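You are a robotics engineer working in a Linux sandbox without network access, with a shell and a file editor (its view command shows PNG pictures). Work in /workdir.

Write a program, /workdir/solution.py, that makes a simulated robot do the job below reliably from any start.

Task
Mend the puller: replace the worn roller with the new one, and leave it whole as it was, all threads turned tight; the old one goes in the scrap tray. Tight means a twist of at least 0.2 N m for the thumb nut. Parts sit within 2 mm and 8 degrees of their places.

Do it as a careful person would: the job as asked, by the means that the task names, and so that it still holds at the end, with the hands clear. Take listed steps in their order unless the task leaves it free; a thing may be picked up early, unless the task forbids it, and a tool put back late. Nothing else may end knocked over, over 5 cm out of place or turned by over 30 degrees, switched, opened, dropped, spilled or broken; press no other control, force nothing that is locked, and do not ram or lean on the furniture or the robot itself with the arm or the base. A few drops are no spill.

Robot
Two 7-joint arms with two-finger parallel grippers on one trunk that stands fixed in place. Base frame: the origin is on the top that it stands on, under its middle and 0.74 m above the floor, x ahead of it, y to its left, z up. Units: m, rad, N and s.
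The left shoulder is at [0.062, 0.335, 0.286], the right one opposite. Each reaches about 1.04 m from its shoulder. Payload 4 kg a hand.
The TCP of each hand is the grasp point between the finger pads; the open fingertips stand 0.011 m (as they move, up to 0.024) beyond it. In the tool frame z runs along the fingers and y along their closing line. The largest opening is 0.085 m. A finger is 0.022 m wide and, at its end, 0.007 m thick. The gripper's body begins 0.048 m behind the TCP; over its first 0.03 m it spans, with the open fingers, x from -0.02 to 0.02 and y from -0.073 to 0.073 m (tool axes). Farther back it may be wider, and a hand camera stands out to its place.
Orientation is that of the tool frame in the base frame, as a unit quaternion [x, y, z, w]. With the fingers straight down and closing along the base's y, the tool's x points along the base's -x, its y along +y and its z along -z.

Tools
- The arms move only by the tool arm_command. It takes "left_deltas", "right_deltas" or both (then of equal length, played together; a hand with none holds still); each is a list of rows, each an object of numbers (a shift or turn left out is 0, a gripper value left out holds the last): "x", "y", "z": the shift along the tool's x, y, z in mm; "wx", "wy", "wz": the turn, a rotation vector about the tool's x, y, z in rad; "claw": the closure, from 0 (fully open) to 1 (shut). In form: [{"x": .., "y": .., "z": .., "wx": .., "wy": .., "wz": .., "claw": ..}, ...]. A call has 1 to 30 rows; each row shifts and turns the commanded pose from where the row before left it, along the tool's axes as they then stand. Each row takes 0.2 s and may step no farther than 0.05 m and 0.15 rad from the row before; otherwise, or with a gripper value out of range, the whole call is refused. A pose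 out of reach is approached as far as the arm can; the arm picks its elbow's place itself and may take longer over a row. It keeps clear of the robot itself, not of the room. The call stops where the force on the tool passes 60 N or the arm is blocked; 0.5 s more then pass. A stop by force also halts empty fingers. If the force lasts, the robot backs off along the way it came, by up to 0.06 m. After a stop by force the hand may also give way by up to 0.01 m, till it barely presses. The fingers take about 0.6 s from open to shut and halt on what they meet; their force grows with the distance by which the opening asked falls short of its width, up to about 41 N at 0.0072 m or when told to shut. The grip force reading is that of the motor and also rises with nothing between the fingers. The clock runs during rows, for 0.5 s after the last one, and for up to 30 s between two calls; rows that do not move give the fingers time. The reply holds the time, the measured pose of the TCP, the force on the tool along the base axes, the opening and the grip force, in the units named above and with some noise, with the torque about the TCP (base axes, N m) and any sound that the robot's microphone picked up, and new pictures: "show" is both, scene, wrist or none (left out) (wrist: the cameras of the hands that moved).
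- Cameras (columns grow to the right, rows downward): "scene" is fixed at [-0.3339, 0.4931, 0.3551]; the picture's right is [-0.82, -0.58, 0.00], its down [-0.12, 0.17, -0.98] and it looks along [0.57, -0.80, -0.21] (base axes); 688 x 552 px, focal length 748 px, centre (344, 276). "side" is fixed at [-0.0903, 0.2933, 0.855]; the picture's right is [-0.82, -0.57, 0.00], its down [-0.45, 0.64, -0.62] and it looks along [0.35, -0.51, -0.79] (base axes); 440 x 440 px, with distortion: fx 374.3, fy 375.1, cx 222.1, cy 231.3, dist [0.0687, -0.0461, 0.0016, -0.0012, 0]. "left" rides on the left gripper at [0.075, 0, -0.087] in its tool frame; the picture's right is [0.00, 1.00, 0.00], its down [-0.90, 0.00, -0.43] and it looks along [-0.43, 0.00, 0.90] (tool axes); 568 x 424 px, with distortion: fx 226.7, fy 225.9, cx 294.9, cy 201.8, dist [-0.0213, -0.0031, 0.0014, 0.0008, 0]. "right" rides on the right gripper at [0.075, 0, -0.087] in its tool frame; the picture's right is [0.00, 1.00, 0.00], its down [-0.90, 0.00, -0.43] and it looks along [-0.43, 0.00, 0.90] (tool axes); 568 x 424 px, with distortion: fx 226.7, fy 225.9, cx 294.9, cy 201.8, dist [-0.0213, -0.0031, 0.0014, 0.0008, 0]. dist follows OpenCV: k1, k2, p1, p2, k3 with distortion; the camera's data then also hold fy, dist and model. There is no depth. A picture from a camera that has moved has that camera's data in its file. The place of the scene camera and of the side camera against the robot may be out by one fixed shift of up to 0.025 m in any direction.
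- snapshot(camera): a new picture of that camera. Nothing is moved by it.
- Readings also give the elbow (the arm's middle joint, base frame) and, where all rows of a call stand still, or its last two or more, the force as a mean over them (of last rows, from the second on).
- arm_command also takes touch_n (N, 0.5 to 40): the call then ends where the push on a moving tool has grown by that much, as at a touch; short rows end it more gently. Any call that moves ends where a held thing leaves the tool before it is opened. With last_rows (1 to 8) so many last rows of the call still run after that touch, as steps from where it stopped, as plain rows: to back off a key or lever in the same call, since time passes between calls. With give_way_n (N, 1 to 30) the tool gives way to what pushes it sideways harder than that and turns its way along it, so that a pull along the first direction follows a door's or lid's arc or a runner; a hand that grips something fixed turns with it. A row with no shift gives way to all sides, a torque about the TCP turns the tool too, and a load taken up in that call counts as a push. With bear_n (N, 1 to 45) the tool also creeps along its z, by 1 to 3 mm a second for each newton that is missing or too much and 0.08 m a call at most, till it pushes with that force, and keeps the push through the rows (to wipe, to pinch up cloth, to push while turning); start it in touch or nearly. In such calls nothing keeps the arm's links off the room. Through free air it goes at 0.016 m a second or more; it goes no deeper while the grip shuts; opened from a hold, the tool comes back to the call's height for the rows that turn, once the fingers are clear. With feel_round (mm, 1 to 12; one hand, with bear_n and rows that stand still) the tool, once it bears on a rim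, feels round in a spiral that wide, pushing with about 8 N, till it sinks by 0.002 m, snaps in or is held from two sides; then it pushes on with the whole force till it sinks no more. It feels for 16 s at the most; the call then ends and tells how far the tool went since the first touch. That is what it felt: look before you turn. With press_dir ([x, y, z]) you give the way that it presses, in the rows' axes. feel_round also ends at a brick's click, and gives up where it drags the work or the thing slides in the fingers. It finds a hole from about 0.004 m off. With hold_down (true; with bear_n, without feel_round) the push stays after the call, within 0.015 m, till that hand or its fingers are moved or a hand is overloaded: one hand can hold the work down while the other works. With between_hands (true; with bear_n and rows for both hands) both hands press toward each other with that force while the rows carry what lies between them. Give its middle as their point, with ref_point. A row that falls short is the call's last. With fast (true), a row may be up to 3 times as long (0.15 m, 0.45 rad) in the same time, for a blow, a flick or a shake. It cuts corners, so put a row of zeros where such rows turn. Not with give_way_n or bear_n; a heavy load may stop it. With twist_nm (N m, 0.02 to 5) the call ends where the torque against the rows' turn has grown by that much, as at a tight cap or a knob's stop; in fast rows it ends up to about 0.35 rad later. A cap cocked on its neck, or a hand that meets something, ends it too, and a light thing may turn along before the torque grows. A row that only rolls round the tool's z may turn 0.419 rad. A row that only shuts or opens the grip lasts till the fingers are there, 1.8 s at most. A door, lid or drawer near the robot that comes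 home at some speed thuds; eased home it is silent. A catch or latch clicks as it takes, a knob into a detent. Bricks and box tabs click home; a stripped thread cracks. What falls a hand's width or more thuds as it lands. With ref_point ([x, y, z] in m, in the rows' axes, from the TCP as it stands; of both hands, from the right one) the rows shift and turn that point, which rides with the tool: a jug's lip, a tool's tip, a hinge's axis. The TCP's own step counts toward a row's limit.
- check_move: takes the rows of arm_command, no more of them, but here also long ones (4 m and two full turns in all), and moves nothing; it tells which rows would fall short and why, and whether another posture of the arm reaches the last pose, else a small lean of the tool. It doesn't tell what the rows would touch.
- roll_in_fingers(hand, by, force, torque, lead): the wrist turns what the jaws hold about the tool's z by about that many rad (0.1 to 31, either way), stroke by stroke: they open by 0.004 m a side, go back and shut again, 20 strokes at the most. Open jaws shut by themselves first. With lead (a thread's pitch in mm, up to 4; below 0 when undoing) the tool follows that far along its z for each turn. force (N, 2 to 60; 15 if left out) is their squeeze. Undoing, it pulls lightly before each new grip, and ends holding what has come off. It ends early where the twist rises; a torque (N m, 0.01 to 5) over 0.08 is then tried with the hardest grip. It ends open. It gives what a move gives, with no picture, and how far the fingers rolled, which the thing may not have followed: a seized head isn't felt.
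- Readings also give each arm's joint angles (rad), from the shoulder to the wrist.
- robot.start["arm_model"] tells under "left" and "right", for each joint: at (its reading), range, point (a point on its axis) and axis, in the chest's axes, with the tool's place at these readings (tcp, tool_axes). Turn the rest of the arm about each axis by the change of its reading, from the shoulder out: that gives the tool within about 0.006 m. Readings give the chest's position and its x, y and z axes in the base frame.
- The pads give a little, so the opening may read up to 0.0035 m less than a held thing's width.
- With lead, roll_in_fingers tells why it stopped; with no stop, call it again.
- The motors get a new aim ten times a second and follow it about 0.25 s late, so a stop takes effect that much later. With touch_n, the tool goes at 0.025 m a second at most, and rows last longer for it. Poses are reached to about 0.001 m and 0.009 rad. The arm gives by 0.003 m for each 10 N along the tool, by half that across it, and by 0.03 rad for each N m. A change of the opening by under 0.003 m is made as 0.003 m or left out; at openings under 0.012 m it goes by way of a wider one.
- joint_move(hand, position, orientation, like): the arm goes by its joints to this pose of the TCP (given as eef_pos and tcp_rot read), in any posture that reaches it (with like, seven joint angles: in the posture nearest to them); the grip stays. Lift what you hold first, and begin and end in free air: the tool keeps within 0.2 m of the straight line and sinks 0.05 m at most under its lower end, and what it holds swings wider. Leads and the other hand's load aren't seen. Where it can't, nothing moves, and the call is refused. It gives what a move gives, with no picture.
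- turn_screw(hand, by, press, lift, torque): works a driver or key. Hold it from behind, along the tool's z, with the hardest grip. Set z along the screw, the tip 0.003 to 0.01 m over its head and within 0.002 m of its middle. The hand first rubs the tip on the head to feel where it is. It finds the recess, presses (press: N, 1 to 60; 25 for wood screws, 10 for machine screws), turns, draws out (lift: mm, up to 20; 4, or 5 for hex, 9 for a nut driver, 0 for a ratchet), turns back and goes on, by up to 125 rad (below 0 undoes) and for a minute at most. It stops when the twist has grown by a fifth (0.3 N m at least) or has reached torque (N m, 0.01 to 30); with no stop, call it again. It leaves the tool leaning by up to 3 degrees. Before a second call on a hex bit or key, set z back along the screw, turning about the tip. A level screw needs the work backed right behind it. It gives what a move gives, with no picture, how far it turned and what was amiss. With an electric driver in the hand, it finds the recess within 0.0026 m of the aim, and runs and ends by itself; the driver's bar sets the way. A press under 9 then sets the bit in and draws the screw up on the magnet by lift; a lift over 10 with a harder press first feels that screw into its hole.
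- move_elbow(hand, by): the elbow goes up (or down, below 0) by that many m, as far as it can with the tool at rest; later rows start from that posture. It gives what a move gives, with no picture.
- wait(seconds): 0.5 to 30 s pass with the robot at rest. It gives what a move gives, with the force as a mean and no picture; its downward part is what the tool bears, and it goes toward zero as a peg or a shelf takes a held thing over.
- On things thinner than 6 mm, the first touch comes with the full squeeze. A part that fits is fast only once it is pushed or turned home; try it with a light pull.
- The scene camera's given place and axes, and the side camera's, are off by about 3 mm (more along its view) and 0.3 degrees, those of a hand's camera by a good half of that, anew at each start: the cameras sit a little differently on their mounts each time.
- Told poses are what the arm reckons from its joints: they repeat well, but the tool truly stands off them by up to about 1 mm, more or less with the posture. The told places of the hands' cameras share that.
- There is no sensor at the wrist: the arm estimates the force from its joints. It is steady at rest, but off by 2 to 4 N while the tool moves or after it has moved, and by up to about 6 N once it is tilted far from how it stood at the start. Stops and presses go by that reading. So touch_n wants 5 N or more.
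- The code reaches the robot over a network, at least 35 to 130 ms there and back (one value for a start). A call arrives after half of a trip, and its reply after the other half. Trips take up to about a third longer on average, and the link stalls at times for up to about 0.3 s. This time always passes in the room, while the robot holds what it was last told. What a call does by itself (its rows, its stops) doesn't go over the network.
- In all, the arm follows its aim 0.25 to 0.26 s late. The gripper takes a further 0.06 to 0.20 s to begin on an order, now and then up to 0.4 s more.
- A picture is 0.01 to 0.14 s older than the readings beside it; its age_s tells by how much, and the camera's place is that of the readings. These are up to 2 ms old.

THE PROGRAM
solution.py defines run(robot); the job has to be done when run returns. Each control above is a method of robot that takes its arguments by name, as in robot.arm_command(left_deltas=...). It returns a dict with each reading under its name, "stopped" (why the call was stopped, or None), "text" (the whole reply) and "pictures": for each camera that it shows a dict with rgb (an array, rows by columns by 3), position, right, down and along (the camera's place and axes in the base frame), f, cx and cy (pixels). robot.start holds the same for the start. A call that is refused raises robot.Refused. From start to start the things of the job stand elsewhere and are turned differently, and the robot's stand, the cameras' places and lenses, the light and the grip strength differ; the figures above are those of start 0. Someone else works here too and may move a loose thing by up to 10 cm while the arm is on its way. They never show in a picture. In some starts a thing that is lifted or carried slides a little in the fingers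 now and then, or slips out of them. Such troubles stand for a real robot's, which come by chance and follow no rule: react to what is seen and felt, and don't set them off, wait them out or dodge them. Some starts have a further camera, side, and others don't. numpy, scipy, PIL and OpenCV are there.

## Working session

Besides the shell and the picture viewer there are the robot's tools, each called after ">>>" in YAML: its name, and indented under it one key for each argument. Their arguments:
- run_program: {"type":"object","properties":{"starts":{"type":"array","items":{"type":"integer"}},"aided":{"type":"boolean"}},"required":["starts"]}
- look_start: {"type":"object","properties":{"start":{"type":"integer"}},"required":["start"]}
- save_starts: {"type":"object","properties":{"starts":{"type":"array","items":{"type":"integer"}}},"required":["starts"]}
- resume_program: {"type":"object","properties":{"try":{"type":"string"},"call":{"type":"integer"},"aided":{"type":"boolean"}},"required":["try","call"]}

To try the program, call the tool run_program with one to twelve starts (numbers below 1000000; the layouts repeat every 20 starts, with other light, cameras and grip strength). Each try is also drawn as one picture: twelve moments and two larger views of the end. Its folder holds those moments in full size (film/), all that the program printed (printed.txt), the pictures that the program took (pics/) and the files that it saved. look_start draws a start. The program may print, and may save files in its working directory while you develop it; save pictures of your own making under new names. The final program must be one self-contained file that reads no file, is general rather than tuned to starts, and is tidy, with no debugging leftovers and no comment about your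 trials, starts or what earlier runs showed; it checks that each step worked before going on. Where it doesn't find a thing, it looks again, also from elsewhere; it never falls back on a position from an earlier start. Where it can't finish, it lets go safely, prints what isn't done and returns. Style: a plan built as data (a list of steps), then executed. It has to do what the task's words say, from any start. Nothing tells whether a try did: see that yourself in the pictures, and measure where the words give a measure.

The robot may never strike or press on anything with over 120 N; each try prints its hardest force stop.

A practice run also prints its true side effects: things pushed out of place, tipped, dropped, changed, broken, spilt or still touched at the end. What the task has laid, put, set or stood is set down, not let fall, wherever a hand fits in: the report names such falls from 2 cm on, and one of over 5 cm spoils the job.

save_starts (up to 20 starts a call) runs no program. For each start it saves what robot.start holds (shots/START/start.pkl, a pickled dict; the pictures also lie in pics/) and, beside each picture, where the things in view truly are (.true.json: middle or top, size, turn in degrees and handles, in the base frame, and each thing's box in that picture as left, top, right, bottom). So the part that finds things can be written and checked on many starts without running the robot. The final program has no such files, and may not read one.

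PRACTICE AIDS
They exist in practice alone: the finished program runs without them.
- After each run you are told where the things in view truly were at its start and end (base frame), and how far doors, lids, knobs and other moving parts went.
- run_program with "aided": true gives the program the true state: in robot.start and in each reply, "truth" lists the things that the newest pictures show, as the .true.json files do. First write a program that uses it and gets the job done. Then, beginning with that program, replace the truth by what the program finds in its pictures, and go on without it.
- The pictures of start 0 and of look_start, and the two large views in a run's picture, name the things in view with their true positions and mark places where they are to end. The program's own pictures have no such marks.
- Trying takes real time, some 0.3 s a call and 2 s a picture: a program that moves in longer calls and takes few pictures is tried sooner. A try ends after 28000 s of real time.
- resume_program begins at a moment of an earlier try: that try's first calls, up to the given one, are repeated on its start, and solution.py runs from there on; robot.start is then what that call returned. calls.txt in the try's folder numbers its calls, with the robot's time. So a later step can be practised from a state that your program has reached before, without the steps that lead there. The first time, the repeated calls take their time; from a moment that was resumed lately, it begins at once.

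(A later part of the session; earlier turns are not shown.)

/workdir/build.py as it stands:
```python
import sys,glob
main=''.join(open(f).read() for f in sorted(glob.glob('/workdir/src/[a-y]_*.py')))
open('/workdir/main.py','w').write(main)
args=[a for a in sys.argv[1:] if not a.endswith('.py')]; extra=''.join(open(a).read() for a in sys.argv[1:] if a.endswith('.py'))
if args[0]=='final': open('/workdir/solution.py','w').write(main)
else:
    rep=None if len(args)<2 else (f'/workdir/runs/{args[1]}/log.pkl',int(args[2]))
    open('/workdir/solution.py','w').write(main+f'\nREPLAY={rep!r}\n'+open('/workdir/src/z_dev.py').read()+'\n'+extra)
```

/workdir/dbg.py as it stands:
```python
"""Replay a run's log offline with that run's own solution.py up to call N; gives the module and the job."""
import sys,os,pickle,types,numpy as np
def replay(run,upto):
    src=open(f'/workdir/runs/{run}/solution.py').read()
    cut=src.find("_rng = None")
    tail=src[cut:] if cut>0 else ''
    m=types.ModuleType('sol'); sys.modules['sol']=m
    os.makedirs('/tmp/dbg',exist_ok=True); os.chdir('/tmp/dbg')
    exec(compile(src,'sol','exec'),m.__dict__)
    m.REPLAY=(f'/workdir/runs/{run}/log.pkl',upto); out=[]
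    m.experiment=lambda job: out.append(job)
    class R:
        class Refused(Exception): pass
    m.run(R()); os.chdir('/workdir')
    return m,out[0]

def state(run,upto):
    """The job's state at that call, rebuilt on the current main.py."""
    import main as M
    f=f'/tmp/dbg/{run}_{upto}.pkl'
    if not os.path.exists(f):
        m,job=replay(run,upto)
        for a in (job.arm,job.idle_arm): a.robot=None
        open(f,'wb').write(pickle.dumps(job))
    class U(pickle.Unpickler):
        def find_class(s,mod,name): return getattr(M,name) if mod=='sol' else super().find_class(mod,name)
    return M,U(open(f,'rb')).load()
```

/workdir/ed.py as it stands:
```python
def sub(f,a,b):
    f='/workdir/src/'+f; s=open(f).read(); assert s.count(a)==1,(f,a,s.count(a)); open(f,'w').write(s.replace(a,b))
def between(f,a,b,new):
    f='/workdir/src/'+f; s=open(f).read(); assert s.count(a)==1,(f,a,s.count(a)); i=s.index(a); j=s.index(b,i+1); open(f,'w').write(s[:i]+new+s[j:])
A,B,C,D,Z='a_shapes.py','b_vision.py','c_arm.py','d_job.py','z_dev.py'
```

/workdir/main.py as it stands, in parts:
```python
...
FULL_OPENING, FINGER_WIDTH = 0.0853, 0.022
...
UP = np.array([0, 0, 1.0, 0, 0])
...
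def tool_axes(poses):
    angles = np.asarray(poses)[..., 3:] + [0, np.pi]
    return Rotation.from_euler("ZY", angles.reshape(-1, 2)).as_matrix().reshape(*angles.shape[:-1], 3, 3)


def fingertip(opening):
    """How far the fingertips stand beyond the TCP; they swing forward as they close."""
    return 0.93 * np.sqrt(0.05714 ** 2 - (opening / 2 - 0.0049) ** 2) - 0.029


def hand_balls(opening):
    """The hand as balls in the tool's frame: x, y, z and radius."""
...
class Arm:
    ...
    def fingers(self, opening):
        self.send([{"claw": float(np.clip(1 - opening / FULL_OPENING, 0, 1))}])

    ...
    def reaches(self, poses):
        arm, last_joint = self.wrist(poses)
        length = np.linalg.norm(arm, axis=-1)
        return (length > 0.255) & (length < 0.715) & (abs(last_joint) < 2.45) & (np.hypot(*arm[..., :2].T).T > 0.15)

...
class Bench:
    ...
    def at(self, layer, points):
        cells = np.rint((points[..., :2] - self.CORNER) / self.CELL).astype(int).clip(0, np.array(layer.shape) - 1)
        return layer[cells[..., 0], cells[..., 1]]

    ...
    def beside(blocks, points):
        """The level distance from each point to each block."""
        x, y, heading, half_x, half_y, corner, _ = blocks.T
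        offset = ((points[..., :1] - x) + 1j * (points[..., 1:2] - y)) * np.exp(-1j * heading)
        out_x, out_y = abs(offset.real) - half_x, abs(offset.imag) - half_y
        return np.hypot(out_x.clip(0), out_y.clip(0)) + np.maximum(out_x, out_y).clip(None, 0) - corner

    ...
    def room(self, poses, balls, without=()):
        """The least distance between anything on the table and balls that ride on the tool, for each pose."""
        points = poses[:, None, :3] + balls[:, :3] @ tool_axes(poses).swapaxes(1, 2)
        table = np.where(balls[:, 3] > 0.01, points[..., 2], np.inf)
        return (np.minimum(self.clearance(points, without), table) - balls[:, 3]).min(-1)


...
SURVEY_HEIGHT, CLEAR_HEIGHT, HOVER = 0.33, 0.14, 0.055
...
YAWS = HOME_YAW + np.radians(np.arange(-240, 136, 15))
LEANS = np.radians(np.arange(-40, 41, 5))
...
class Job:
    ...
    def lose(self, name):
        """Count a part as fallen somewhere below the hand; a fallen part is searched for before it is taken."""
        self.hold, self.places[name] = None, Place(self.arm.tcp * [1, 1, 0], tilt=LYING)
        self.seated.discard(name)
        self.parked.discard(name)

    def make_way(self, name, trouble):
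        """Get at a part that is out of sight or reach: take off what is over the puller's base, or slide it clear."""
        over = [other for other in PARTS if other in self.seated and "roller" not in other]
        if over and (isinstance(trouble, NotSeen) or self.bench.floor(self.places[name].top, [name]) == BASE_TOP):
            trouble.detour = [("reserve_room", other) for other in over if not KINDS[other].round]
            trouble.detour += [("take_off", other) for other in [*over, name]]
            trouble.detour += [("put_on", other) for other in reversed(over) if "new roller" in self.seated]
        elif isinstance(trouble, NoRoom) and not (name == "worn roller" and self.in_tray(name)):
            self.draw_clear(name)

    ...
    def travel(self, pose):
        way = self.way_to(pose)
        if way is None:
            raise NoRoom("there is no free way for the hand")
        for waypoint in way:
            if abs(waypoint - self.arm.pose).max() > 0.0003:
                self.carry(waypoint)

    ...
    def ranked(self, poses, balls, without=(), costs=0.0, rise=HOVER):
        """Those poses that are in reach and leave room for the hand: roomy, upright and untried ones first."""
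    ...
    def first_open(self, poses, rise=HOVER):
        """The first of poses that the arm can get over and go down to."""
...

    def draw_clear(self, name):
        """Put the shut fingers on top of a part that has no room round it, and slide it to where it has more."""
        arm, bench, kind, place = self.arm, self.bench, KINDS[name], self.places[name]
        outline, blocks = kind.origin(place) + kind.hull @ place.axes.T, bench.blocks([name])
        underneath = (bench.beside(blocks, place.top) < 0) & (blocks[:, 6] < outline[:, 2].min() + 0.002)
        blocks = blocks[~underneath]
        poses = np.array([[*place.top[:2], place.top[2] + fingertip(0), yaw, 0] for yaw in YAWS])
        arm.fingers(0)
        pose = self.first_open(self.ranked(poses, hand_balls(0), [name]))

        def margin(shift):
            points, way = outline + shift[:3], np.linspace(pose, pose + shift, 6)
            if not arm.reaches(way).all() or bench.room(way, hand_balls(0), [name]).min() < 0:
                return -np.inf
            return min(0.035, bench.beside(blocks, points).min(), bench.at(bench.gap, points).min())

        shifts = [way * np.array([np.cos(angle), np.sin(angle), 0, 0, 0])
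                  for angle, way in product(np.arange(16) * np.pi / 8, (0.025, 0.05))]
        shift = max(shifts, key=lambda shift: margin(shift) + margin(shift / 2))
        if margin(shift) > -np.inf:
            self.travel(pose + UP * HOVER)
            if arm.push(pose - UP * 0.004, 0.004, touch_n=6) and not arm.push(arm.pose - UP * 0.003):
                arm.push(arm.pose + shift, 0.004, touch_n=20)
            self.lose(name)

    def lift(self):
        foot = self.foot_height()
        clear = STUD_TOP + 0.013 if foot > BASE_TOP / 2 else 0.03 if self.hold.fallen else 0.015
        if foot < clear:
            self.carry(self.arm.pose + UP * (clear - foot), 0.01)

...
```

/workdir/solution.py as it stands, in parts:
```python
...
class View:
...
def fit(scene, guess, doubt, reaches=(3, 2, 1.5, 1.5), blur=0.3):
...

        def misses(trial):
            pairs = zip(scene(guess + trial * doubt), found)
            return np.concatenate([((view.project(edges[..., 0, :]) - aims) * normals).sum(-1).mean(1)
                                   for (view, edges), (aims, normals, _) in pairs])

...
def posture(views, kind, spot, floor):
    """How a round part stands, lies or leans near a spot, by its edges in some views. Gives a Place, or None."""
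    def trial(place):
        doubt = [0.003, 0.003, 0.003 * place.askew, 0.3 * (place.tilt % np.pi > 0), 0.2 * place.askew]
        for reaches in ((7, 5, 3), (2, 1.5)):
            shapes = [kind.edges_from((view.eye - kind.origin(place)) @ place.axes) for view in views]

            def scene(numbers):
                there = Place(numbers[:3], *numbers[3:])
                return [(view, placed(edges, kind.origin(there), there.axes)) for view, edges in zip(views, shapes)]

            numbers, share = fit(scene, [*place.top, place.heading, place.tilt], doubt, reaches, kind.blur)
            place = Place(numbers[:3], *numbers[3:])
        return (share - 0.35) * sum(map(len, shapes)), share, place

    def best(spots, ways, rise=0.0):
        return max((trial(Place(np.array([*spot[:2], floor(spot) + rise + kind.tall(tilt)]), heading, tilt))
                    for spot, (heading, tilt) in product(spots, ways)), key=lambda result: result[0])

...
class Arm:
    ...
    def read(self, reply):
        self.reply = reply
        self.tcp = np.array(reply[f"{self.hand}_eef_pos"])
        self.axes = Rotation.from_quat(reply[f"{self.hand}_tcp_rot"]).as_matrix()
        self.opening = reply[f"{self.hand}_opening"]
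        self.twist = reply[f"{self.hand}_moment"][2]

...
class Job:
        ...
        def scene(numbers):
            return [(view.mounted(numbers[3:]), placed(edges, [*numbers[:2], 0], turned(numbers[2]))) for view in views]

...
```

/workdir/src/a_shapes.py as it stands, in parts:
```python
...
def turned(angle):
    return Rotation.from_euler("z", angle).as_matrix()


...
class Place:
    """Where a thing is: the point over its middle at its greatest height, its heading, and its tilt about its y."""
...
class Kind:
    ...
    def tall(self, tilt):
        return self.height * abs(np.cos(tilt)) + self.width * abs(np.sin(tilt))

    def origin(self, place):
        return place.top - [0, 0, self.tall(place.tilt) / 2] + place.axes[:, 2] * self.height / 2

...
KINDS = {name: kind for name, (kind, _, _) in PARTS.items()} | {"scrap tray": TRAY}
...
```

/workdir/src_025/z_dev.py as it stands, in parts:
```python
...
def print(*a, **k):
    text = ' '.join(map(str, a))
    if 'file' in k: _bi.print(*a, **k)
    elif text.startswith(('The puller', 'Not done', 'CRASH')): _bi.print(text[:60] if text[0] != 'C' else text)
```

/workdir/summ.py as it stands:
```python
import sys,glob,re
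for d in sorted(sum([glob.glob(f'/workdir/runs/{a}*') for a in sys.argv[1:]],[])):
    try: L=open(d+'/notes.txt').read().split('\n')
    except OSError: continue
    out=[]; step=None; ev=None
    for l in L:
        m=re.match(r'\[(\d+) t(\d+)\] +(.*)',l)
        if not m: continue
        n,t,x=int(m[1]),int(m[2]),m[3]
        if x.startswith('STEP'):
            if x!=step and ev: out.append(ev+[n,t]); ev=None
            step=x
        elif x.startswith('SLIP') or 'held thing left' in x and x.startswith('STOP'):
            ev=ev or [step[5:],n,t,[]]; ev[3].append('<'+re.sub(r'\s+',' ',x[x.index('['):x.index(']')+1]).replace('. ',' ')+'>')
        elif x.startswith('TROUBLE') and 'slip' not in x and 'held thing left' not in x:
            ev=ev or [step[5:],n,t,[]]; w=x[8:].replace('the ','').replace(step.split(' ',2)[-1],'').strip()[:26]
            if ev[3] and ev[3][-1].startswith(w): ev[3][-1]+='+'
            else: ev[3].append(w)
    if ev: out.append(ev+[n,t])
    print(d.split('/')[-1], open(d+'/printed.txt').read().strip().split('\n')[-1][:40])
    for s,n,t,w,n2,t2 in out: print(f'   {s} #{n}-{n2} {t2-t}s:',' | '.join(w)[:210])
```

>>> run_program:
  starts: [280,281,283,284,286,288,290,291,292,295,297,298]
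  aided: true

```text
start 280: the program ran to its end; ended at 917 s after 542 calls; force stops 0; side effects: none; picture: runs/026_start280/film.png
truly, at the start (base frame, m): roller middle [0.101, -0.23, 0.015], turned -30.0 degrees; knurled wheel middle [0.14, 0.008, 0.029], turned -90.0 degrees; bearing plate middle [0.14, 0.025, 0.049], turned -90.0 degrees; large gear middle [0.14, 0.04, 0.058], turned -90.0 degrees; small gear middle [0.14, 0.008, 0.058], turned -90.0 degrees; gear cover middle [0.14, 0.025, 0.071], turned -90.0 degrees; spacer middle [0.14, 0.085, 0.06], turned -90.0 degrees; thumb nut middle [0.14, 0.085, 0.082], turned -90.0 degrees; thumb nut middle [0.14, -0.035, 0.082], turned -90.0 degrees; worn roller middle [0.14, 0.04, 0.029], turned -90.0 degrees; scrap top [0.27, -0.29, 0.004], turned -90.0 degrees; elastic puller leaflet middle [0.429, -0.115, 0.133], turned -90.0 degrees; scrap tray middle [0.27, -0.29, 0.014], turned -90.0 degrees
truly, at the end (base frame, m): roller middle [0.14, 0.04, 0.029], turned -75.0 degrees; knurled wheel middle [0.14, 0.008, 0.029], turned -90.0 degrees; bearing plate middle [0.14, 0.025, 0.049], turned -90.0 degrees; large gear middle [0.14, 0.04, 0.058], turned -90.0 degrees; small gear middle [0.14, 0.008, 0.058], turned -90.0 degrees; gear cover middle [0.139, 0.025, 0.071], turned -90.0 degrees; spacer middle [0.14, 0.085, 0.06], turned -90.0 degrees; thumb nut middle [0.14, 0.085, 0.082], turned -145.0 degrees; thumb nut middle [0.14, -0.035, 0.082], turned 34.0 degrees; worn roller middle [0.267, -0.288, 0.019], turned -45.0 degrees; scrap top [0.27, -0.29, 0.004], turned -90.0 degrees; elastic puller leaflet middle [0.429, -0.115, 0.133], turned -90.0 degrees; tension unit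 leaflet middle [0.429, 0.485, 0.133], turned -90.0 degrees; scrap tray middle [0.27, -0.29, 0.014], turned -90.0 degrees
The puller is mended and the worn roller is in the scrap tra

start 281: the program ran to its end; ended at 831 s after 490 calls; force stops 0; side effects: none; picture: runs/026_start281/film.png
truly, at the start (base frame, m): roller middle [0.381, 0.095, 0.015], turned -44.0 degrees; knurled wheel middle [0.24, 0.008, 0.029], turned -90.0 degrees; bearing plate middle [0.24, 0.025, 0.049], turned -90.0 degrees; large gear middle [0.24, 0.04, 0.058], turned -90.0 degrees; small gear middle [0.24, 0.008, 0.058], turned -90.0 degrees; gear cover middle [0.24, 0.025, 0.071], turned -90.0 degrees; spacer middle [0.24, 0.085, 0.06], turned -90.0 degrees; spacer middle [0.24, -0.035, 0.06], turned -90.0 degrees; thumb nut middle [0.24, 0.085, 0.082], turned -90.0 degrees; thumb nut middle [0.24, -0.035, 0.082], turned -90.0 degrees; worn roller middle [0.24, 0.04, 0.029], turned -90.0 degrees; scrap top [0.37, -0.29, 0.004], turned -90.0 degrees; elastic puller leaflet middle [0.533, -0.126, 0.133], turned -89.0 degrees; scrap tray middle [0.37, -0.29, 0.014], turned -90.0 degrees; tension unit leaflet middle [0.529, 0.485, 0.133], turned -90.0 degrees
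truly, at the end (base frame, m): roller middle [0.24, 0.04, 0.029], turned -89.0 degrees; knurled wheel middle [0.24, 0.008, 0.029], turned -90.0 degrees; bearing plate middle [0.24, 0.025, 0.049], turned -90.0 degrees; large gear middle [0.24, 0.04, 0.058], turned -91.0 degrees; small gear middle [0.24, 0.008, 0.058], turned -91.0 degrees; gear cover middle [0.24, 0.025, 0.071], turned -90.0 degrees; spacer middle [0.24, 0.085, 0.06], turned -91.0 degrees; spacer middle [0.24, -0.035, 0.06], turned -91.0 degrees; thumb nut middle [0.24, 0.085, 0.082], turned 20.0 degrees; thumb nut middle [0.24, -0.035, 0.082], turned 33.0 degrees; worn roller middle [0.368, -0.29, 0.019], turned -45.0 degrees; scrap top [0.37, -0.29, 0.004], turned -90.0 degrees; tension unit leaflet middle [0.529, 0.485, 0.133], turned -90.0 degrees; elastic puller leaflet middle [0.533, -0.126, 0.133], turned -89.0 degrees; scrap tray middle [0.37, -0.29, 0.014], turned -90.0 degrees
The puller is mended and the worn roller is in the scrap tra

start 283: the program ran to its end; ended at 920 s after 518 calls; force stops 0; side effects: none; picture: runs/026_start283/film.png
truly, at the start (base frame, m): roller middle [0.355, -0.019, 0.015], turned -37.0 degrees; knurled wheel middle [0.24, 0.058, 0.029], turned -90.0 degrees; bearing plate middle [0.24, 0.075, 0.049], turned -90.0 degrees; large gear middle [0.24, 0.09, 0.058], turned -90.0 degrees; small gear middle [0.24, 0.058, 0.058], turned -90.0 degrees; gear cover middle [0.24, 0.075, 0.071], turned -90.0 degrees; spacer middle [0.24, 0.135, 0.06], turned -90.0 degrees; thumb nut middle [0.24, 0.135, 0.082], turned -90.0 degrees; thumb nut middle [0.24, 0.015, 0.082], turned -90.0 degrees; worn roller middle [0.24, 0.09, 0.029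], turned -90.0 degrees; scrap top [0.308, -0.171, 0.004], turned -177.0 degrees; elastic puller leaflet middle [0.517, -0.108, 0.133], turned -95.0 degrees; scrap tray middle [0.308, -0.171, 0.014], turned -177.0 degrees; tension unit leaflet middle [0.529, 0.535, 0.133], turned -90.0 degrees
truly, at the end (base frame, m): roller middle [0.24, 0.09, 0.029], turned -112.0 degrees; knurled wheel middle [0.24, 0.058, 0.029], turned -90.0 degrees; bearing plate middle [0.24, 0.075, 0.049], turned -90.0 degrees; large gear middle [0.24, 0.09, 0.058], turned -90.0 degrees; small gear middle [0.24, 0.058, 0.058], turned -90.0 degrees; gear cover middle [0.24, 0.075, 0.071], turned -91.0 degrees; spacer middle [0.24, 0.135, 0.06], turned -90.0 degrees; thumb nut middle [0.24, 0.135, 0.082], turned 19.0 degrees; thumb nut middle [0.24, 0.015, 0.082], turned 34.0 degrees; worn roller middle [0.309, -0.171, 0.019], turned -90.0 degrees; scrap top [0.308, -0.171, 0.004], turned -177.0 degrees; scrap tray middle [0.308, -0.171, 0.014], turned -177.0 degrees; tension unit leaflet middle [0.529, 0.535, 0.133], turned -90.0 degrees; elastic puller leaflet middle [0.517, -0.108, 0.133], turned -95.0 degrees
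The puller is mended and the worn roller is in the scrap tra

start 284: the program ran to its end; ended at 845 s after 495 calls; force stops 0; side effects: none; picture: runs/026_start284/film.png
truly, at the start (base frame, m): roller middle [0.205, -0.077, 0.015], turned 161.0 degrees; knurled wheel middle [0.24, 0.058, 0.029], turned -90.0 degrees; bearing plate middle [0.24, 0.075, 0.049], turned -90.0 degrees; large gear middle [0.24, 0.09, 0.058], turned -90.0 degrees; small gear middle [0.24, 0.058, 0.058], turned -90.0 degrees; gear cover middle [0.24, 0.075, 0.071], turned -90.0 degrees; spacer middle [0.24, 0.015, 0.06], turned -90.0 degrees; thumb nut middle [0.24, 0.135, 0.082], turned -90.0 degrees; thumb nut middle [0.24, 0.015, 0.082], turned -90.0 degrees; worn roller middle [0.24, 0.09, 0.029], turned -90.0 degrees; scrap top [0.337, -0.182, 0.004], turned -86.0 degrees; tension unit leaflet middle [0.529, 0.535, 0.133], turned -90.0 degrees; elastic puller leaflet middle [0.518, -0.076, 0.133], turned -86.0 degrees; scrap tray middle [0.337, -0.182, 0.014], turned -86.0 degrees
truly, at the end (base frame, m): roller middle [0.24, 0.09, 0.029], turned 162.0 degrees; knurled wheel middle [0.24, 0.058, 0.029], turned -90.0 degrees; bearing plate middle [0.24, 0.075, 0.049], turned -90.0 degrees; large gear middle [0.24, 0.09, 0.058], turned -90.0 degrees; small gear middle [0.24, 0.058, 0.058], turned -90.0 degrees; gear cover middle [0.24, 0.075, 0.071], turned -90.0 degrees; spacer middle [0.24, 0.015, 0.06], turned -91.0 degrees; thumb nut middle [0.24, 0.135, 0.082], turned 30.0 degrees; thumb nut middle [0.24, 0.015, 0.082], turned 32.0 degrees; worn roller middle [0.335, -0.182, 0.019], turned -135.0 degrees; scrap top [0.337, -0.182,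 0.004], turned -86.0 degrees; tension unit leaflet middle [0.529, 0.535, 0.133], turned -90.0 degrees; elastic puller leaflet middle [0.519, -0.076, 0.133], turned -86.0 degrees; scrap tray middle [0.337, -0.182, 0.014], turned -86.0 degrees
The puller is mended and the worn roller is in the scrap tra

start 286: the program ran to its end; ended at 868 s after 495 calls; force stops 0; side effects: none; picture: runs/026_start286/film.png
truly, at the start (base frame, m): roller middle [0.279, -0.146, 0.015], turned -12.0 degrees; knurled wheel middle [0.24, 0.058, 0.029], turned -90.0 degrees; bearing plate middle [0.24, 0.075, 0.049], turned -90.0 degrees; large gear middle [0.24, 0.09, 0.058], turned -90.0 degrees; gear cover middle [0.24, 0.075, 0.071], turned -90.0 degrees; spacer middle [0.24, 0.015, 0.06], turned -90.0 degrees; thumb nut middle [0.24, 0.135, 0.082], turned -90.0 degrees; thumb nut middle [0.24, 0.015, 0.082], turned -90.0 degrees; worn roller middle [0.24, 0.09, 0.029], turned -90.0 degrees; scrap top [0.156, -0.012, 0.004], turned -93.0 degrees; elastic puller leaflet middle [0.479, 0.038, 0.133], turned -89.0 degrees; scrap tray middle [0.156, -0.012, 0.014], turned -93.0 degrees; tension unit leaflet middle [0.529, 0.535, 0.133], turned -90.0 degrees
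truly, at the end (base frame, m): roller middle [0.24, 0.09, 0.029], turned -12.0 degrees; knurled wheel middle [0.24, 0.058, 0.029], turned -90.0 degrees; bearing plate middle [0.24, 0.075, 0.049], turned -91.0 degrees; large gear middle [0.24, 0.09, 0.058], turned -90.0 degrees; gear cover middle [0.24, 0.075, 0.071], turned -90.0 degrees; spacer middle [0.24, 0.015, 0.06], turned -105.0 degrees; thumb nut middle [0.24, 0.135, 0.082], turned 33.0 degrees; thumb nut middle [0.24, 0.015, 0.082], turned 34.0 degrees; worn roller middle [0.157, -0.012, 0.019], turned -45.0 degrees; scrap top [0.156, -0.012, 0.004], turned -93.0 degrees; scrap tray middle [0.156, -0.012, 0.014], turned -93.0 degrees; elastic puller leaflet middle [0.479, 0.038, 0.133], turned -89.0 degrees; tension unit leaflet middle [0.529, 0.535, 0.133], turned -90.0 degrees
The puller is mended and the worn roller is in the scrap tra

start 288: the program ran to its end; ended at 909 s after 513 calls; force stops 0; side effects: none; picture: runs/026_start288/film.png
truly, at the start (base frame, m): roller middle [0.408, 0.001, 0.015], turned 173.0 degrees; knurled wheel middle [0.29, 0.008, 0.029], turned -90.0 degrees; bearing plate middle [0.29, 0.025, 0.049], turned -90.0 degrees; large gear middle [0.29, 0.04, 0.058], turned -90.0 degrees; small gear middle [0.29, 0.008, 0.058], turned -90.0 degrees; gear cover middle [0.29, 0.025, 0.071], turned -90.0 degrees; spacer middle [0.29, -0.035, 0.06], turned -90.0 degrees; thumb nut middle [0.29, 0.085, 0.082], turned -90.0 degrees; thumb nut middle [0.29, -0.035, 0.082], turned -90.0 degrees; worn roller middle [0.29, 0.04, 0.029], turned -90.0 degrees; scrap top [0.327, -0.177, 0.004], turned -148.0 degrees; elastic puller leaflet middle [0.569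, -0.166, 0.133], turned -91.0 degrees; scrap tray middle [0.327, -0.177, 0.014], turned -148.0 degrees; tension unit leaflet middle [0.579, 0.485, 0.133], turned -90.0 degrees
truly, at the end (base frame, m): roller middle [0.29, 0.04, 0.029], turned 83.0 degrees; knurled wheel middle [0.29, 0.008, 0.029], turned -90.0 degrees; bearing plate middle [0.29, 0.025, 0.049], turned -90.0 degrees; large gear middle [0.29, 0.04, 0.058], turned -90.0 degrees; small gear middle [0.29, 0.008, 0.058], turned -90.0 degrees; gear cover middle [0.29, 0.025, 0.071], turned -90.0 degrees; spacer middle [0.29, -0.035, 0.06], turned -90.0 degrees; thumb nut middle [0.29, 0.085, 0.082], turned 31.0 degrees; thumb nut middle [0.29, -0.035, 0.082], turned 75.0 degrees; worn roller middle [0.327, -0.177, 0.019], turned -90.0 degrees; scrap top [0.327, -0.177, 0.004], turned -148.0 degrees; scrap tray middle [0.327, -0.177, 0.014], turned -148.0 degrees; tension unit leaflet middle [0.579, 0.485, 0.133], turned -90.0 degrees; elastic puller leaflet middle [0.569, -0.166, 0.133], turned -91.0 degrees
The puller is mended and the worn roller is in the scrap tra

start 290: the program ran to its end; ended at 936 s after 540 calls; force stops 0; side effects: none; picture: runs/026_start290/film.png
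truly, at the start (base frame, m): roller middle [0.433, 0.027, 0.015], turned -52.0 degrees; knurled wheel middle [0.29, 0.058, 0.029], turned -90.0 degrees; bearing plate middle [0.29, 0.075, 0.049], turned -90.0 degrees; large gear middle [0.29, 0.09, 0.058], turned -90.0 degrees; small gear middle [0.29, 0.058, 0.058], turned -90.0 degrees; gear cover middle [0.29, 0.075, 0.071], turned -90.0 degrees; spacer middle [0.29, 0.135, 0.06], turned -90.0 degrees; thumb nut middle [0.29, 0.135, 0.082], turned -90.0 degrees; thumb nut middle [0.29, 0.015, 0.082], turned -90.0 degrees; worn roller middle [0.29, 0.09, 0.029], turned -90.0 degrees; scrap top [0.324, -0.137, 0.004], turned -80.0 degrees; elastic puller leaflet middle [0.582, -0.031, 0.133], turned -89.0 degrees; scrap tray middle [0.324, -0.137, 0.014], turned -80.0 degrees; tension unit leaflet middle [0.579, 0.535, 0.133], turned -90.0 degrees
truly, at the end (base frame, m): roller middle [0.29, 0.09, 0.029], turned -144.0 degrees; knurled wheel middle [0.29, 0.058, 0.029], turned -90.0 degrees; bearing plate middle [0.29, 0.075, 0.049], turned -91.0 degrees; large gear middle [0.29, 0.09, 0.058], turned -90.0 degrees; small gear middle [0.29, 0.058, 0.058], turned -91.0 degrees; gear cover middle [0.29, 0.075, 0.071], turned -90.0 degrees; spacer middle [0.29, 0.135, 0.06], turned -90.0 degrees; thumb nut middle [0.29, 0.135, 0.082], turned 18.0 degrees; thumb nut middle [0.29, 0.015, 0.082], turned 33.0 degrees; worn roller middle [0.322, -0.137, 0.019], turned -129.0 degrees; scrap top [0.324, -0.137, 0.004], turned -80.0 degrees; scrap tray middle [0.324, -0.137, 0.014], turned -80.0 degrees; tension unit leaflet middle [0.579, 0.535, 0.133], turned -90.0 degrees; elastic puller leaflet middle [0.582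, -0.031, 0.133], turned -89.0 degrees
The puller is mended and the worn roller is in the scrap tra

start 291: the program ran to its end; ended at 921 s after 549 calls; force stops 0; side effects: none; picture: runs/026_start291/film.png
truly, at the start (base frame, m): roller middle [0.144, -0.2, 0.015], turned 17.0 degrees; knurled wheel middle [0.14, 0.058, 0.029], turned -90.0 degrees; bearing plate middle [0.14, 0.075, 0.049], turned -90.0 degrees; large gear middle [0.14, 0.09, 0.058], turned -90.0 degrees; small gear middle [0.14, 0.058, 0.058], turned -90.0 degrees; gear cover middle [0.14, 0.075, 0.071], turned -90.0 degrees; spacer middle [0.14, 0.135, 0.06], turned -90.0 degrees; thumb nut middle [0.14, 0.135, 0.082], turned -90.0 degrees; thumb nut middle [0.14, 0.015, 0.082], turned -90.0 degrees; worn roller middle [0.14, 0.09, 0.029], turned -90.0 degrees; scrap top [0.27, -0.24, 0.004], turned -90.0 degrees; elastic puller leaflet middle [0.432, -0.099, 0.133], turned -89.0 degrees; scrap tray middle [0.27, -0.24, 0.014], turned -90.0 degrees
truly, at the end (base frame, m): roller middle [0.14, 0.09, 0.029], turned 17.0 degrees; knurled wheel middle [0.14, 0.058, 0.029], turned -90.0 degrees; bearing plate middle [0.14, 0.076, 0.049], turned -90.0 degrees; large gear middle [0.14, 0.09, 0.058], turned -91.0 degrees; small gear middle [0.14, 0.058, 0.058], turned -90.0 degrees; gear cover middle [0.14, 0.075, 0.071], turned -90.0 degrees; spacer middle [0.14, 0.135, 0.06], turned -91.0 degrees; thumb nut middle [0.14, 0.135, 0.082], turned 34.0 degrees; thumb nut middle [0.14, 0.015, 0.082], turned 34.0 degrees; worn roller middle [0.267, -0.238, 0.019], turned -30.0 degrees; scrap top [0.27, -0.24, 0.004], turned -90.0 degrees; elastic puller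 leaflet middle [0.432, -0.099, 0.133], turned -89.0 degrees; tension unit leaflet middle [0.429, 0.535, 0.133], turned -90.0 degrees; scrap tray middle [0.27, -0.24, 0.014], turned -90.0 degrees
The puller is mended and the worn roller is in the scrap tra

start 292: the program ran to its end; ended at 913 s after 520 calls; force stops 0; side effects: none; picture: runs/026_start292/film.png
truly, at the start (base frame, m): roller middle [0.159, 0.171, 0.015], turned 56.0 degrees; knurled wheel middle [0.24, 0.058, 0.029], turned -90.0 degrees; bearing plate middle [0.24, 0.075, 0.049], turned -90.0 degrees; large gear middle [0.24, 0.09, 0.058], turned -90.0 degrees; gear cover middle [0.24, 0.075, 0.071], turned -90.0 degrees; spacer middle [0.24, 0.135, 0.06], turned -90.0 degrees; thumb nut middle [0.24, 0.135, 0.082], turned -90.0 degrees; thumb nut middle [0.24, 0.015, 0.082], turned -90.0 degrees; worn roller middle [0.24, 0.09, 0.029], turned -90.0 degrees; scrap top [0.37, -0.24, 0.004], turned -90.0 degrees; tension unit leaflet middle [0.529, 0.535, 0.133], turned -90.0 degrees; elastic puller leaflet middle [0.532, -0.063, 0.133], turned -90.0 degrees; scrap tray middle [0.37, -0.24, 0.014], turned -90.0 degrees
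truly, at the end (base frame, m): roller middle [0.24, 0.09, 0.029], turned 51.0 degrees; knurled wheel middle [0.24, 0.058, 0.029], turned -90.0 degrees; bearing plate middle [0.239, 0.075, 0.049], turned -90.0 degrees; large gear middle [0.24, 0.09, 0.058], turned -90.0 degrees; gear cover middle [0.24, 0.075, 0.071], turned -90.0 degrees; spacer middle [0.24, 0.135, 0.06], turned -90.0 degrees; thumb nut middle [0.24, 0.135, 0.082], turned 31.0 degrees; thumb nut middle [0.24, 0.015, 0.082], turned 69.0 degrees; worn roller middle [0.37, -0.24, 0.019], turned -45.0 degrees; scrap top [0.37, -0.24, 0.004], turned -90.0 degrees; tension unit leaflet middle [0.529, 0.535, 0.133], turned -90.0 degrees; elastic puller leaflet middle [0.532, -0.063, 0.133], turned -90.0 degrees; scrap tray middle [0.37, -0.24, 0.014], turned -90.0 degrees
The puller is mended and the worn roller is in the scrap tra

start 295: the program ran to its end; ended at 907 s after 519 calls; force stops 0; side effects: none; picture: runs/026_start295/film.png
truly, at the start (base frame, m): roller middle [0.087, -0.096, 0.015], turned 153.0 degrees; knurled wheel middle [0.14, 0.058, 0.029], turned -90.0 degrees; bearing plate middle [0.14, 0.075, 0.049], turned -90.0 degrees; large gear middle [0.14, 0.09, 0.058], turned -90.0 degrees; small gear middle [0.14, 0.058, 0.058], turned -90.0 degrees; gear cover middle [0.14, 0.075, 0.071], turned -90.0 degrees; spacer middle [0.14, 0.015, 0.06], turned -90.0 degrees; thumb nut middle [0.14, 0.135, 0.082], turned -90.0 degrees; thumb nut middle [0.14, 0.015, 0.082], turned -90.0 degrees; worn roller middle [0.14, 0.09, 0.029], turned -90.0 degrees; scrap top [0.231, -0.178, 0.004], turned 76.0 degrees; elastic puller leaflet middle [0.402, -0.02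, 0.133], turned -90.0 degrees; tension unit leaflet middle [0.429, 0.535, 0.133], turned -90.0 degrees; scrap tray middle [0.231, -0.178, 0.014], turned 76.0 degrees
truly, at the end (base frame, m): roller middle [0.14, 0.09, 0.029], turned 168.0 degrees; knurled wheel middle [0.14, 0.058, 0.029], turned -90.0 degrees; bearing plate middle [0.14, 0.075, 0.049], turned -90.0 degrees; large gear middle [0.14, 0.09, 0.058], turned -45.0 degrees; small gear middle [0.14, 0.058, 0.058], turned -60.0 degrees; gear cover middle [0.139, 0.076, 0.071], turned -90.0 degrees; spacer middle [0.14, 0.015, 0.06], turned -104.0 degrees; thumb nut middle [0.14, 0.135, 0.082], turned 32.0 degrees; thumb nut middle [0.14, 0.015, 0.082], turned 34.0 degrees; worn roller middle [0.229, -0.179, 0.019], turned -89.0 degrees; scrap top [0.231, -0.178, 0.004], turned 76.0 degrees; elastic puller leaflet middle [0.402, -0.02, 0.133], turned -90.0 degrees; tension unit leaflet middle [0.429, 0.535, 0.133], turned -90.0 degrees; scrap tray middle [0.231, -0.178, 0.014], turned 76.0 degrees
The puller is mended and the worn roller is in the scrap tra

start 297: the program ran to its end; ended at 865 s after 514 calls; force stops 0; side effects: none; picture: runs/026_start297/film.png
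truly, at the start (base frame, m): roller middle [0.321, 0.128, 0.015], turned 149.0 degrees; knurled wheel middle [0.19, 0.008, 0.029], turned -90.0 degrees; bearing plate middle [0.19, 0.025, 0.049], turned -90.0 degrees; large gear middle [0.19, 0.04, 0.058], turned -90.0 degrees; small gear middle [0.19, 0.008, 0.058], turned -90.0 degrees; gear cover middle [0.19, 0.025, 0.071], turned -90.0 degrees; spacer middle [0.19, 0.085, 0.06], turned -90.0 degrees; spacer middle [0.19, -0.035, 0.06], turned -90.0 degrees; thumb nut middle [0.19, 0.085, 0.082], turned -90.0 degrees; thumb nut middle [0.19, -0.035, 0.082], turned -90.0 degrees; worn roller middle [0.19, 0.04, 0.029], turned -90.0 degrees; scrap top [0.32, -0.29, 0.004], turned -90.0 degrees; elastic puller leaflet middle [0.479, -0.115, 0.133], turned -90.0 degrees; scrap tray middle [0.32, -0.29, 0.014], turned -90.0 degrees; tension unit leaflet middle [0.479, 0.485, 0.133], turned -90.0 degrees
truly, at the end (base frame, m): roller middle [0.19, 0.04, 0.029], turned 149.0 degrees; knurled wheel middle [0.19, 0.008, 0.029], turned -90.0 degrees; bearing plate middle [0.19, 0.025, 0.049], turned -90.0 degrees; large gear middle [0.19, 0.04, 0.058], turned -116.0 degrees; small gear middle [0.19, 0.008, 0.058], turned -90.0 degrees; gear cover middle [0.19, 0.026, 0.071], turned -90.0 degrees; spacer middle [0.19, 0.085, 0.06], turned -91.0 degrees; spacer middle [0.19, -0.035, 0.06], turned -91.0 degrees; thumb nut middle [0.19, 0.085, 0.082], turned 65.0 degrees; thumb nut middle [0.19, -0.035, 0.082], turned 33.0 degrees; worn roller middle [0.318, -0.29, 0.019], turned -45.0 degrees; scrap top [0.32, -0.29, 0.004], turned -90.0 degrees; tension unit leaflet middle [0.479, 0.485, 0.133], turned -90.0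 degrees; elastic puller leaflet middle [0.479, -0.115, 0.133], turned -90.0 degrees; scrap tray middle [0.32, -0.29, 0.014], turned -90.0 degrees
The puller is mended and the worn roller is in the scrap tra

start 298: the program ran to its end; ended at 871 s after 493 calls; force stops 0; side effects: none; picture: runs/026_start298/film.png
truly, at the start (base frame, m): roller middle [0.375, -0.082, 0.015], turned -75.0 degrees; knurled wheel middle [0.24, 0.058, 0.029], turned -90.0 degrees; bearing plate middle [0.24, 0.075, 0.049], turned -90.0 degrees; large gear middle [0.24, 0.09, 0.058], turned -90.0 degrees; small gear middle [0.24, 0.058, 0.058], turned -90.0 degrees; gear cover middle [0.24, 0.075, 0.071], turned -90.0 degrees; spacer middle [0.24, 0.135, 0.06], turned -90.0 degrees; thumb nut middle [0.24, 0.135, 0.082], turned -90.0 degrees; thumb nut middle [0.24, 0.015, 0.082], turned -90.0 degrees; worn roller middle [0.24, 0.09, 0.029], turned -90.0 degrees; scrap top [0.37, -0.24, 0.004], turned -90.0 degrees; elastic puller leaflet middle [0.529, -0.065, 0.133], turned -90.0 degrees; scrap tray middle [0.37, -0.24, 0.014], turned -90.0 degrees; tension unit leaflet middle [0.529, 0.535, 0.133], turned -90.0 degrees
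truly, at the end (base frame, m): roller middle [0.24, 0.09, 0.029], turned -150.0 degrees; knurled wheel middle [0.24, 0.058, 0.029], turned -90.0 degrees; bearing plate middle [0.24, 0.075, 0.049], turned -90.0 degrees; large gear middle [0.24, 0.09, 0.058], turned -91.0 degrees; small gear middle [0.24, 0.058, 0.058], turned -90.0 degrees; gear cover middle [0.24, 0.075, 0.071], turned -90.0 degrees; spacer middle [0.24, 0.135, 0.06], turned -91.0 degrees; thumb nut middle [0.24, 0.135, 0.082], turned 20.0 degrees; thumb nut middle [0.24, 0.015, 0.082], turned 32.0 degrees; worn roller middle [0.371, -0.239, 0.019], turned -45.0 degrees; scrap top [0.37, -0.24, 0.004], turned -90.0 degrees; tension unit leaflet middle [0.529, 0.535, 0.133], turned -90.0 degrees; elastic puller leaflet middle [0.529, -0.065, 0.133], turned -90.0 degrees; scrap tray middle [0.37, -0.24, 0.014], turned -90.0 degrees
The puller is mended and the worn roller is in the scrap tra
```

```bash
cd /workdir && python3 summ.py 026_; cp -r src src_026; grep -h "tighten" runs/026_*/notes.txt | sed 's/.*tighten//' | cut -c1-120 | head -30
```

```text
026_start280 The puller is mended and the worn roller
026_start281 The puller is mended and the worn roller
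026_start283 The puller is mended and the worn roller
   put_on new roller #203-248 69s: is not where it was
026_start284 The puller is mended and the worn roller
026_start286 The puller is mended and the worn roller
026_start288 The puller is mended and the worn roller
   put_on bearing plate #233-266 40s: <[440.8 124.9 128.8]>
026_start290 The puller is mended and the worn roller
   put_on new roller #213-249 55s: is not where it was
026_start291 The puller is mended and the worn roller
   take_off bearing plate #176-196 28s: <[140.6 75 125 ]>
026_start292 The puller is mended and the worn roller
026_start295 The puller is mended and the worn roller
   put_on large gear #258-288 43s: is not where it was
026_start297 The puller is mended and the worn roller
   put_on large gear #255-284 31s: is not where it was
026_start298 The puller is mended and the worn roller
 True [0.02, 0.05, -0.08, -0.04, 0.32, 0.6, 0.53, 0.36, 0.24, 0.21, 0.16, -0.09, 0.24]
 True [-0.09, -0.18, -0.15, -0.02, 0.08, 0.49, 0.37, 0.33, 0.29, 0.24, -0.09, -0.07, 0.1]
 True [-0.12, -0.1, -0.21, -0.06, -0.1, 0.11, 0.07, 0.06, 0.39, 0.2, 0.36, 0.02, 0.33]
 True [-0.22, -0.17, -0.04, -0.06, 0.05, 0.35, 0.25, 0.35, 0.23, 0.18, 0.09, -0.08, 0.07]
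 True [0.11, 0.09, 0.1, 0.19, -0.01, 0.1, 0.44, 0.56, 0.61, 0.6, 0.46, 0.41, 0.57]
 True [0.15, 0.16, 0.21, 0.08, 0.34, 0.61, 0.54, 0.03, 0.32, 0.22, 0.09, 0.03, 0.34]
 True [-0.22, -0.16, -0.1, 0.03, -0.07, 0.09, 0.47, 0.36, 0.04, 0.28, 0.27, 0.06, 0.14]
 True [0.01, -0.12, -0.09, -0.08, 0.05, 0.26, 0.45, 0.38, 0.18, 0.16, 0.16, -0.11, 0.11]
 True [-0.16, 0.0, 0.04, 0.0, 0.45, 0.37, 0.52, 0.35, 0.21, 0.16, 0.2, 0.21, 0.39]
 True [0.0, 0.09, 0.03, 0.23, 0.51, 0.66, 0.46, 0.4, 0.4, 0.36, 0.22, -0.04, 0.18]
 True [-0.19, -0.07, -0.07, 0.24, 0.36, 0.47, 0.43, 0.33, 0.11, 0.12, 0.11, 0.02, -0.05]
 True [-0.11, -0.04, -0.13, 0.52, 0.6, 0.45, 0.41, 0.32, 0.17, 0.13, -0.16, 0.11, 0.03]
 True [-0.08, 0.0, 0.07, 0.39, 0.27, 0.23, -0.04, 0.34, 0.5, 0.65, 0.45, 0.35, 0.51]
 False [0.13, 0.18, 0.17, 0.15, 0.07, 0.01, 0.02, 0.19, 0.08, -0.16, 0.04, 0.08, 0.11]
 True [0.13, 0.0, 0.0, 0.2, 0.46, 0.58, 0.56, 0.38, 0.33, 0.26, 0.38, 0.05, 0.19]
 False [0.04, -0.03, 0.02, 0.04, 0.14, 0.1, 0.04, 0.08, 0.03, -0.01, 0.03, 0.0, 0.06]
 True [-0.11, 0.03, 0.03, -0.04, 0.26, 0.5, 0.46, 0.34, 0.22, 0.11, 0.15, 0.07, 0.09]
 True [0.01, -0.02, -0.08, -0.04, 0.17, 0.37, 0.37, 0.25, 0.34, 0.13, 0.24, 0.09, 0.23]
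 True [-0.19, -0.06, -0.14, 0.07, 0.12, 0.17, 0.34, 0.23, 0.24, 0.09, -0.02, -0.11, 0.09]
 False [-0.13, -0.25, -0.28, -0.18, -0.13, -0.16, -0.08, -0.03, 0.02, -0.1, -0.05, -0.1, 0.13]
 True [-0.01, -0.11, -0.14, 0.09, 0.34, 0.52, 0.42, 0.43, 0.27, 0.16, 0.05, -0.06, 0.14]
 True [-0.13, -0.06, -0.16, -0.01, 0.01, 0.15, 0.51, 0.39, 0.26, 0.21, 0.11, -0.09, 0.09]
 True [0.05, -0.1, -0.06, -0.09, 0.18, 0.48, 0.24, 0.29, 0.22, 0.04, 0.15, 0.0, 0.07]
 True [-0.02, -0.16, -0.18, -0.05, -0.11, 0.19, 0.4, 0.34, 0.26, 0.32, 0.14, 0.15, 0.24]
 True [-0.31, -0.26, -0.17, -0.07, -0.07, 0.36, 0.39, 0.24, 0.14, -0.05, -0.07, -0.12, 0.18]
 True [-0.17, -0.12, -0.15, -0.01, -0.05, -0.02, 0.32, 0.3, 0.43, 0.33, 0.2, 0.2, 0.39]
 True [-0.12, -0.18, -0.07, -0.12, -0.09, 0.36, 0.47, 0.34, 0.2, 0.12, -0.03, -0.09, 0.26]
```

```bash
cd /workdir && python3 - <<'E'
from ed import *
between(D,'    def draw_clear(self, name):','    def lift(self):','''    def slides(self, name):
        """Ways to slide a part to where it has more room: a spot behind it or on top of it, and a shift from there."""
        bench, kind, place = self.bench, KINDS[name], self.places[name]
        outline, blocks = kind.origin(place) + kind.hull @ place.axes.T, bench.blocks([name])
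        underneath = (bench.beside(blocks, place.top) < 0) & (blocks[:, 6] < outline[:, 2].min() + 0.002)

        def margin(slide):
            points = outline + np.linspace(0, slide[0] * slide[1], 5)[1:, None]
            gaps = np.minimum(bench.beside(blocks[~underneath], points).min(-1), bench.at(bench.gap, points))
            gaps = gaps.min(-1).clip(None, 0.035)
            return gaps.sum() + 5 * gaps.clip(None, 0).sum()

        ways = product([turned(angle)[:, 0] for angle in np.arange(16) * np.pi / 8], (0.025, 0.05))
        for ahead, length in sorted(ways, key=margin, reverse=True)[:8]:
            back = ((place.top - outline) @ ahead).max() + 0.012
            yield place.top - back * ahead - [0, 0, 0.55 * kind.tall(place.tilt)], (back / 3 + length) * ahead
            yield place.top, length * ahead

    def slide_clear(self, name):
        """With the shut fingers, slide a part that has no room round it."""
        arm, balls, (yaws, leans) = self.arm, hand_balls(0), np.array(list(product(YAWS, LEANS))).T
        arm.fingers(0)
        for spot, shift in self.slides(name):
            poses, shift = np.stack(np.broadcast_arrays(*spot, yaws, leans), -1), np.r_[shift, 0, 0]
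            axes = tool_axes(poses)
            poses[:, :3] += np.sign(leans)[:, None] * FINGER_WIDTH / 2 * axes[..., 0] - fingertip(0) * axes[..., 2]
            free = [arm.reaches(there) & (self.bench.room(there, balls, [name]) > 0)
                    for there in np.linspace(poses, poses + shift, 4)[1:]]
            try:
                pose = self.first_open(self.ranked(poses[np.all(free, axis=0)], balls, [name]))
            except NoRoom:
                continue
            self.travel(pose + UP * HOVER)
            if arm.push(pose - UP * 0.003, 0.004, touch_n=6):
                arm.push(arm.pose - UP * 0.003)
            arm.push(arm.pose + shift, 0.004, touch_n=20)
            self.lose(name)
            return

''')
sub(D,'self.draw_clear(name)','self.slide_clear(name)')
E
python3 build.py dev; awk 'length>120 {print FILENAME": "FNR}' src/[a-d]*.py
cat > t_sl.py <<'E'
from dbg import *
import time
np.set_printoptions(suppress=True,precision=1)
def test(job,M,name):
    arm=job.arm; log=[]
    arm.fingers=lambda o: setattr(arm,'opening',o); arm.can_follow=lambda w:True
    job.travel=lambda p: setattr(arm,'pose',p)
    def push(p,*a,**k): log.append(p.copy()); arm.pose=p; return False
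    arm.push=push; place=job.places[name]; pose=arm.pose.copy()
    t=time.time(); job.slide_clear(name); print(name,place.top*1000,'%.1fs'%(time.time()-t),[p*[1000,1000,1000,57.3,57.3] for p in log]); arm.pose=pose
M,job=state('025_start269',433)
for top,h in (([317.4,48.3,50],44.1),([305.5,64.6,50],31.2),([306.7,62.9,50],33.6),([304,60,50],30)):
    job.places['new roller']=M.Place(np.array(top)/1000,np.radians(h),M.LYING); test(job,M,'new roller')
M,job=state('025_start279',604)
job.places['right thumb nut']=M.Place(np.array([46.3,36.6,15])/1000,0,np.pi); test(job,M,'right thumb nut')
E
time python3 t_sl.py | sed 's/array//g'
```

```text
new roller [317.4  48.3  50. ] 0.1s [([ 321.8,   14.7,   52. , -165. ,   -5. ]), ([ 307.9,   48.2,   52. , -165. ,   -5. ])]
new roller [305.5  64.6  50. ] 0.4s [([305.5,  64.6,  70.9, -60. ,   0. ]), ([328.6,  74.2,  70.9, -60. ,   0. ])]
new roller [306.7  62.9  50. ] 0.3s [([ 319.2,   33.1,   53.5, -180. ,  -25. ]), ([ 305.5,   66.2,   53.5, -180. ,  -25. ])]
new roller [304.  60.  50.] 0.8s [([304. ,  60. ,  70.9, -75. ,   0. ]), ([254. ,  60. ,  70.9, -75. ,   0. ])]
right thumb nut [46.3 36.6 15. ] 1.2s []
real	1m16.054s
user	1m12.799s
sys	0m3.371s
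```

```bash
cd /workdir && cp src_026/d_job.py src/d_job.py && diff -r src src_026 && python3 build.py final && awk 'length>120' solution.py | wc -l && python3 - <<'E'
import ast,re
src=open('/workdir/solution.py').read(); tree=ast.parse(src)
names=[n.name for n in ast.walk(tree) if isinstance(n,(ast.FunctionDef,ast.ClassDef))]
for n in tree.body:
    if isinstance(n,ast.Assign):
        for t in n.targets: names+= [e.id for e in ast.walk(t) if isinstance(e,ast.Name)]
print('used once:',[n for n in names if len(re.findall(r'\b'+n+r'\b',src))<2])
print('words:',re.findall(r'(?i)\b(truth|debug|trial\w*|open\(|pickle|todo|start \d+)\b',src))
print(len(src.split('\n')))
E
grep -n "print(" solution.py
```

```text
0
used once: ['run']
words: ['trial', 'trial', 'trial', 'trial']
1550
995:                print(f"While letting go: {trouble}")
1542:            print(f"{action}: {trouble}")
1547:        print("Not done:", "; ".join(" ".join(step) for step in steps))
1549:        print("The puller is mended and the worn roller is in the scrap tray.")
```

```bash
cd /workdir && python3 - <<'E'
from ed import *
sub(B,'def misses(trial):','def misses(changed):')
sub(B,'scene(guess + trial * doubt)','scene(guess + changed * doubt)')
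sub(B,'    def trial(place):','    def fitted(place):')
sub(B,'return max((trial(Place(','return max((fitted(Place(')
E
python3 build.py final && awk 'length>120' solution.py | wc -l && grep -c trial solution.py; python3 -c "import solution" && timeout 300 python3 mock.py 11 2>&1 | cut -c1-120; cp -r src src_027; cp solution.py final_027.py; md5sum solution.py
```

```text
0
0
11 ok 6s choices [3726, 1764, 975, 888, 2767, 933, 869, 660, 506, 1221] roller [[-90.0, 0.0], [-30.0, 10.0], [-90.0, -20
cd3958de8916e1992d1ec0af9f2c8005  solution.py
```

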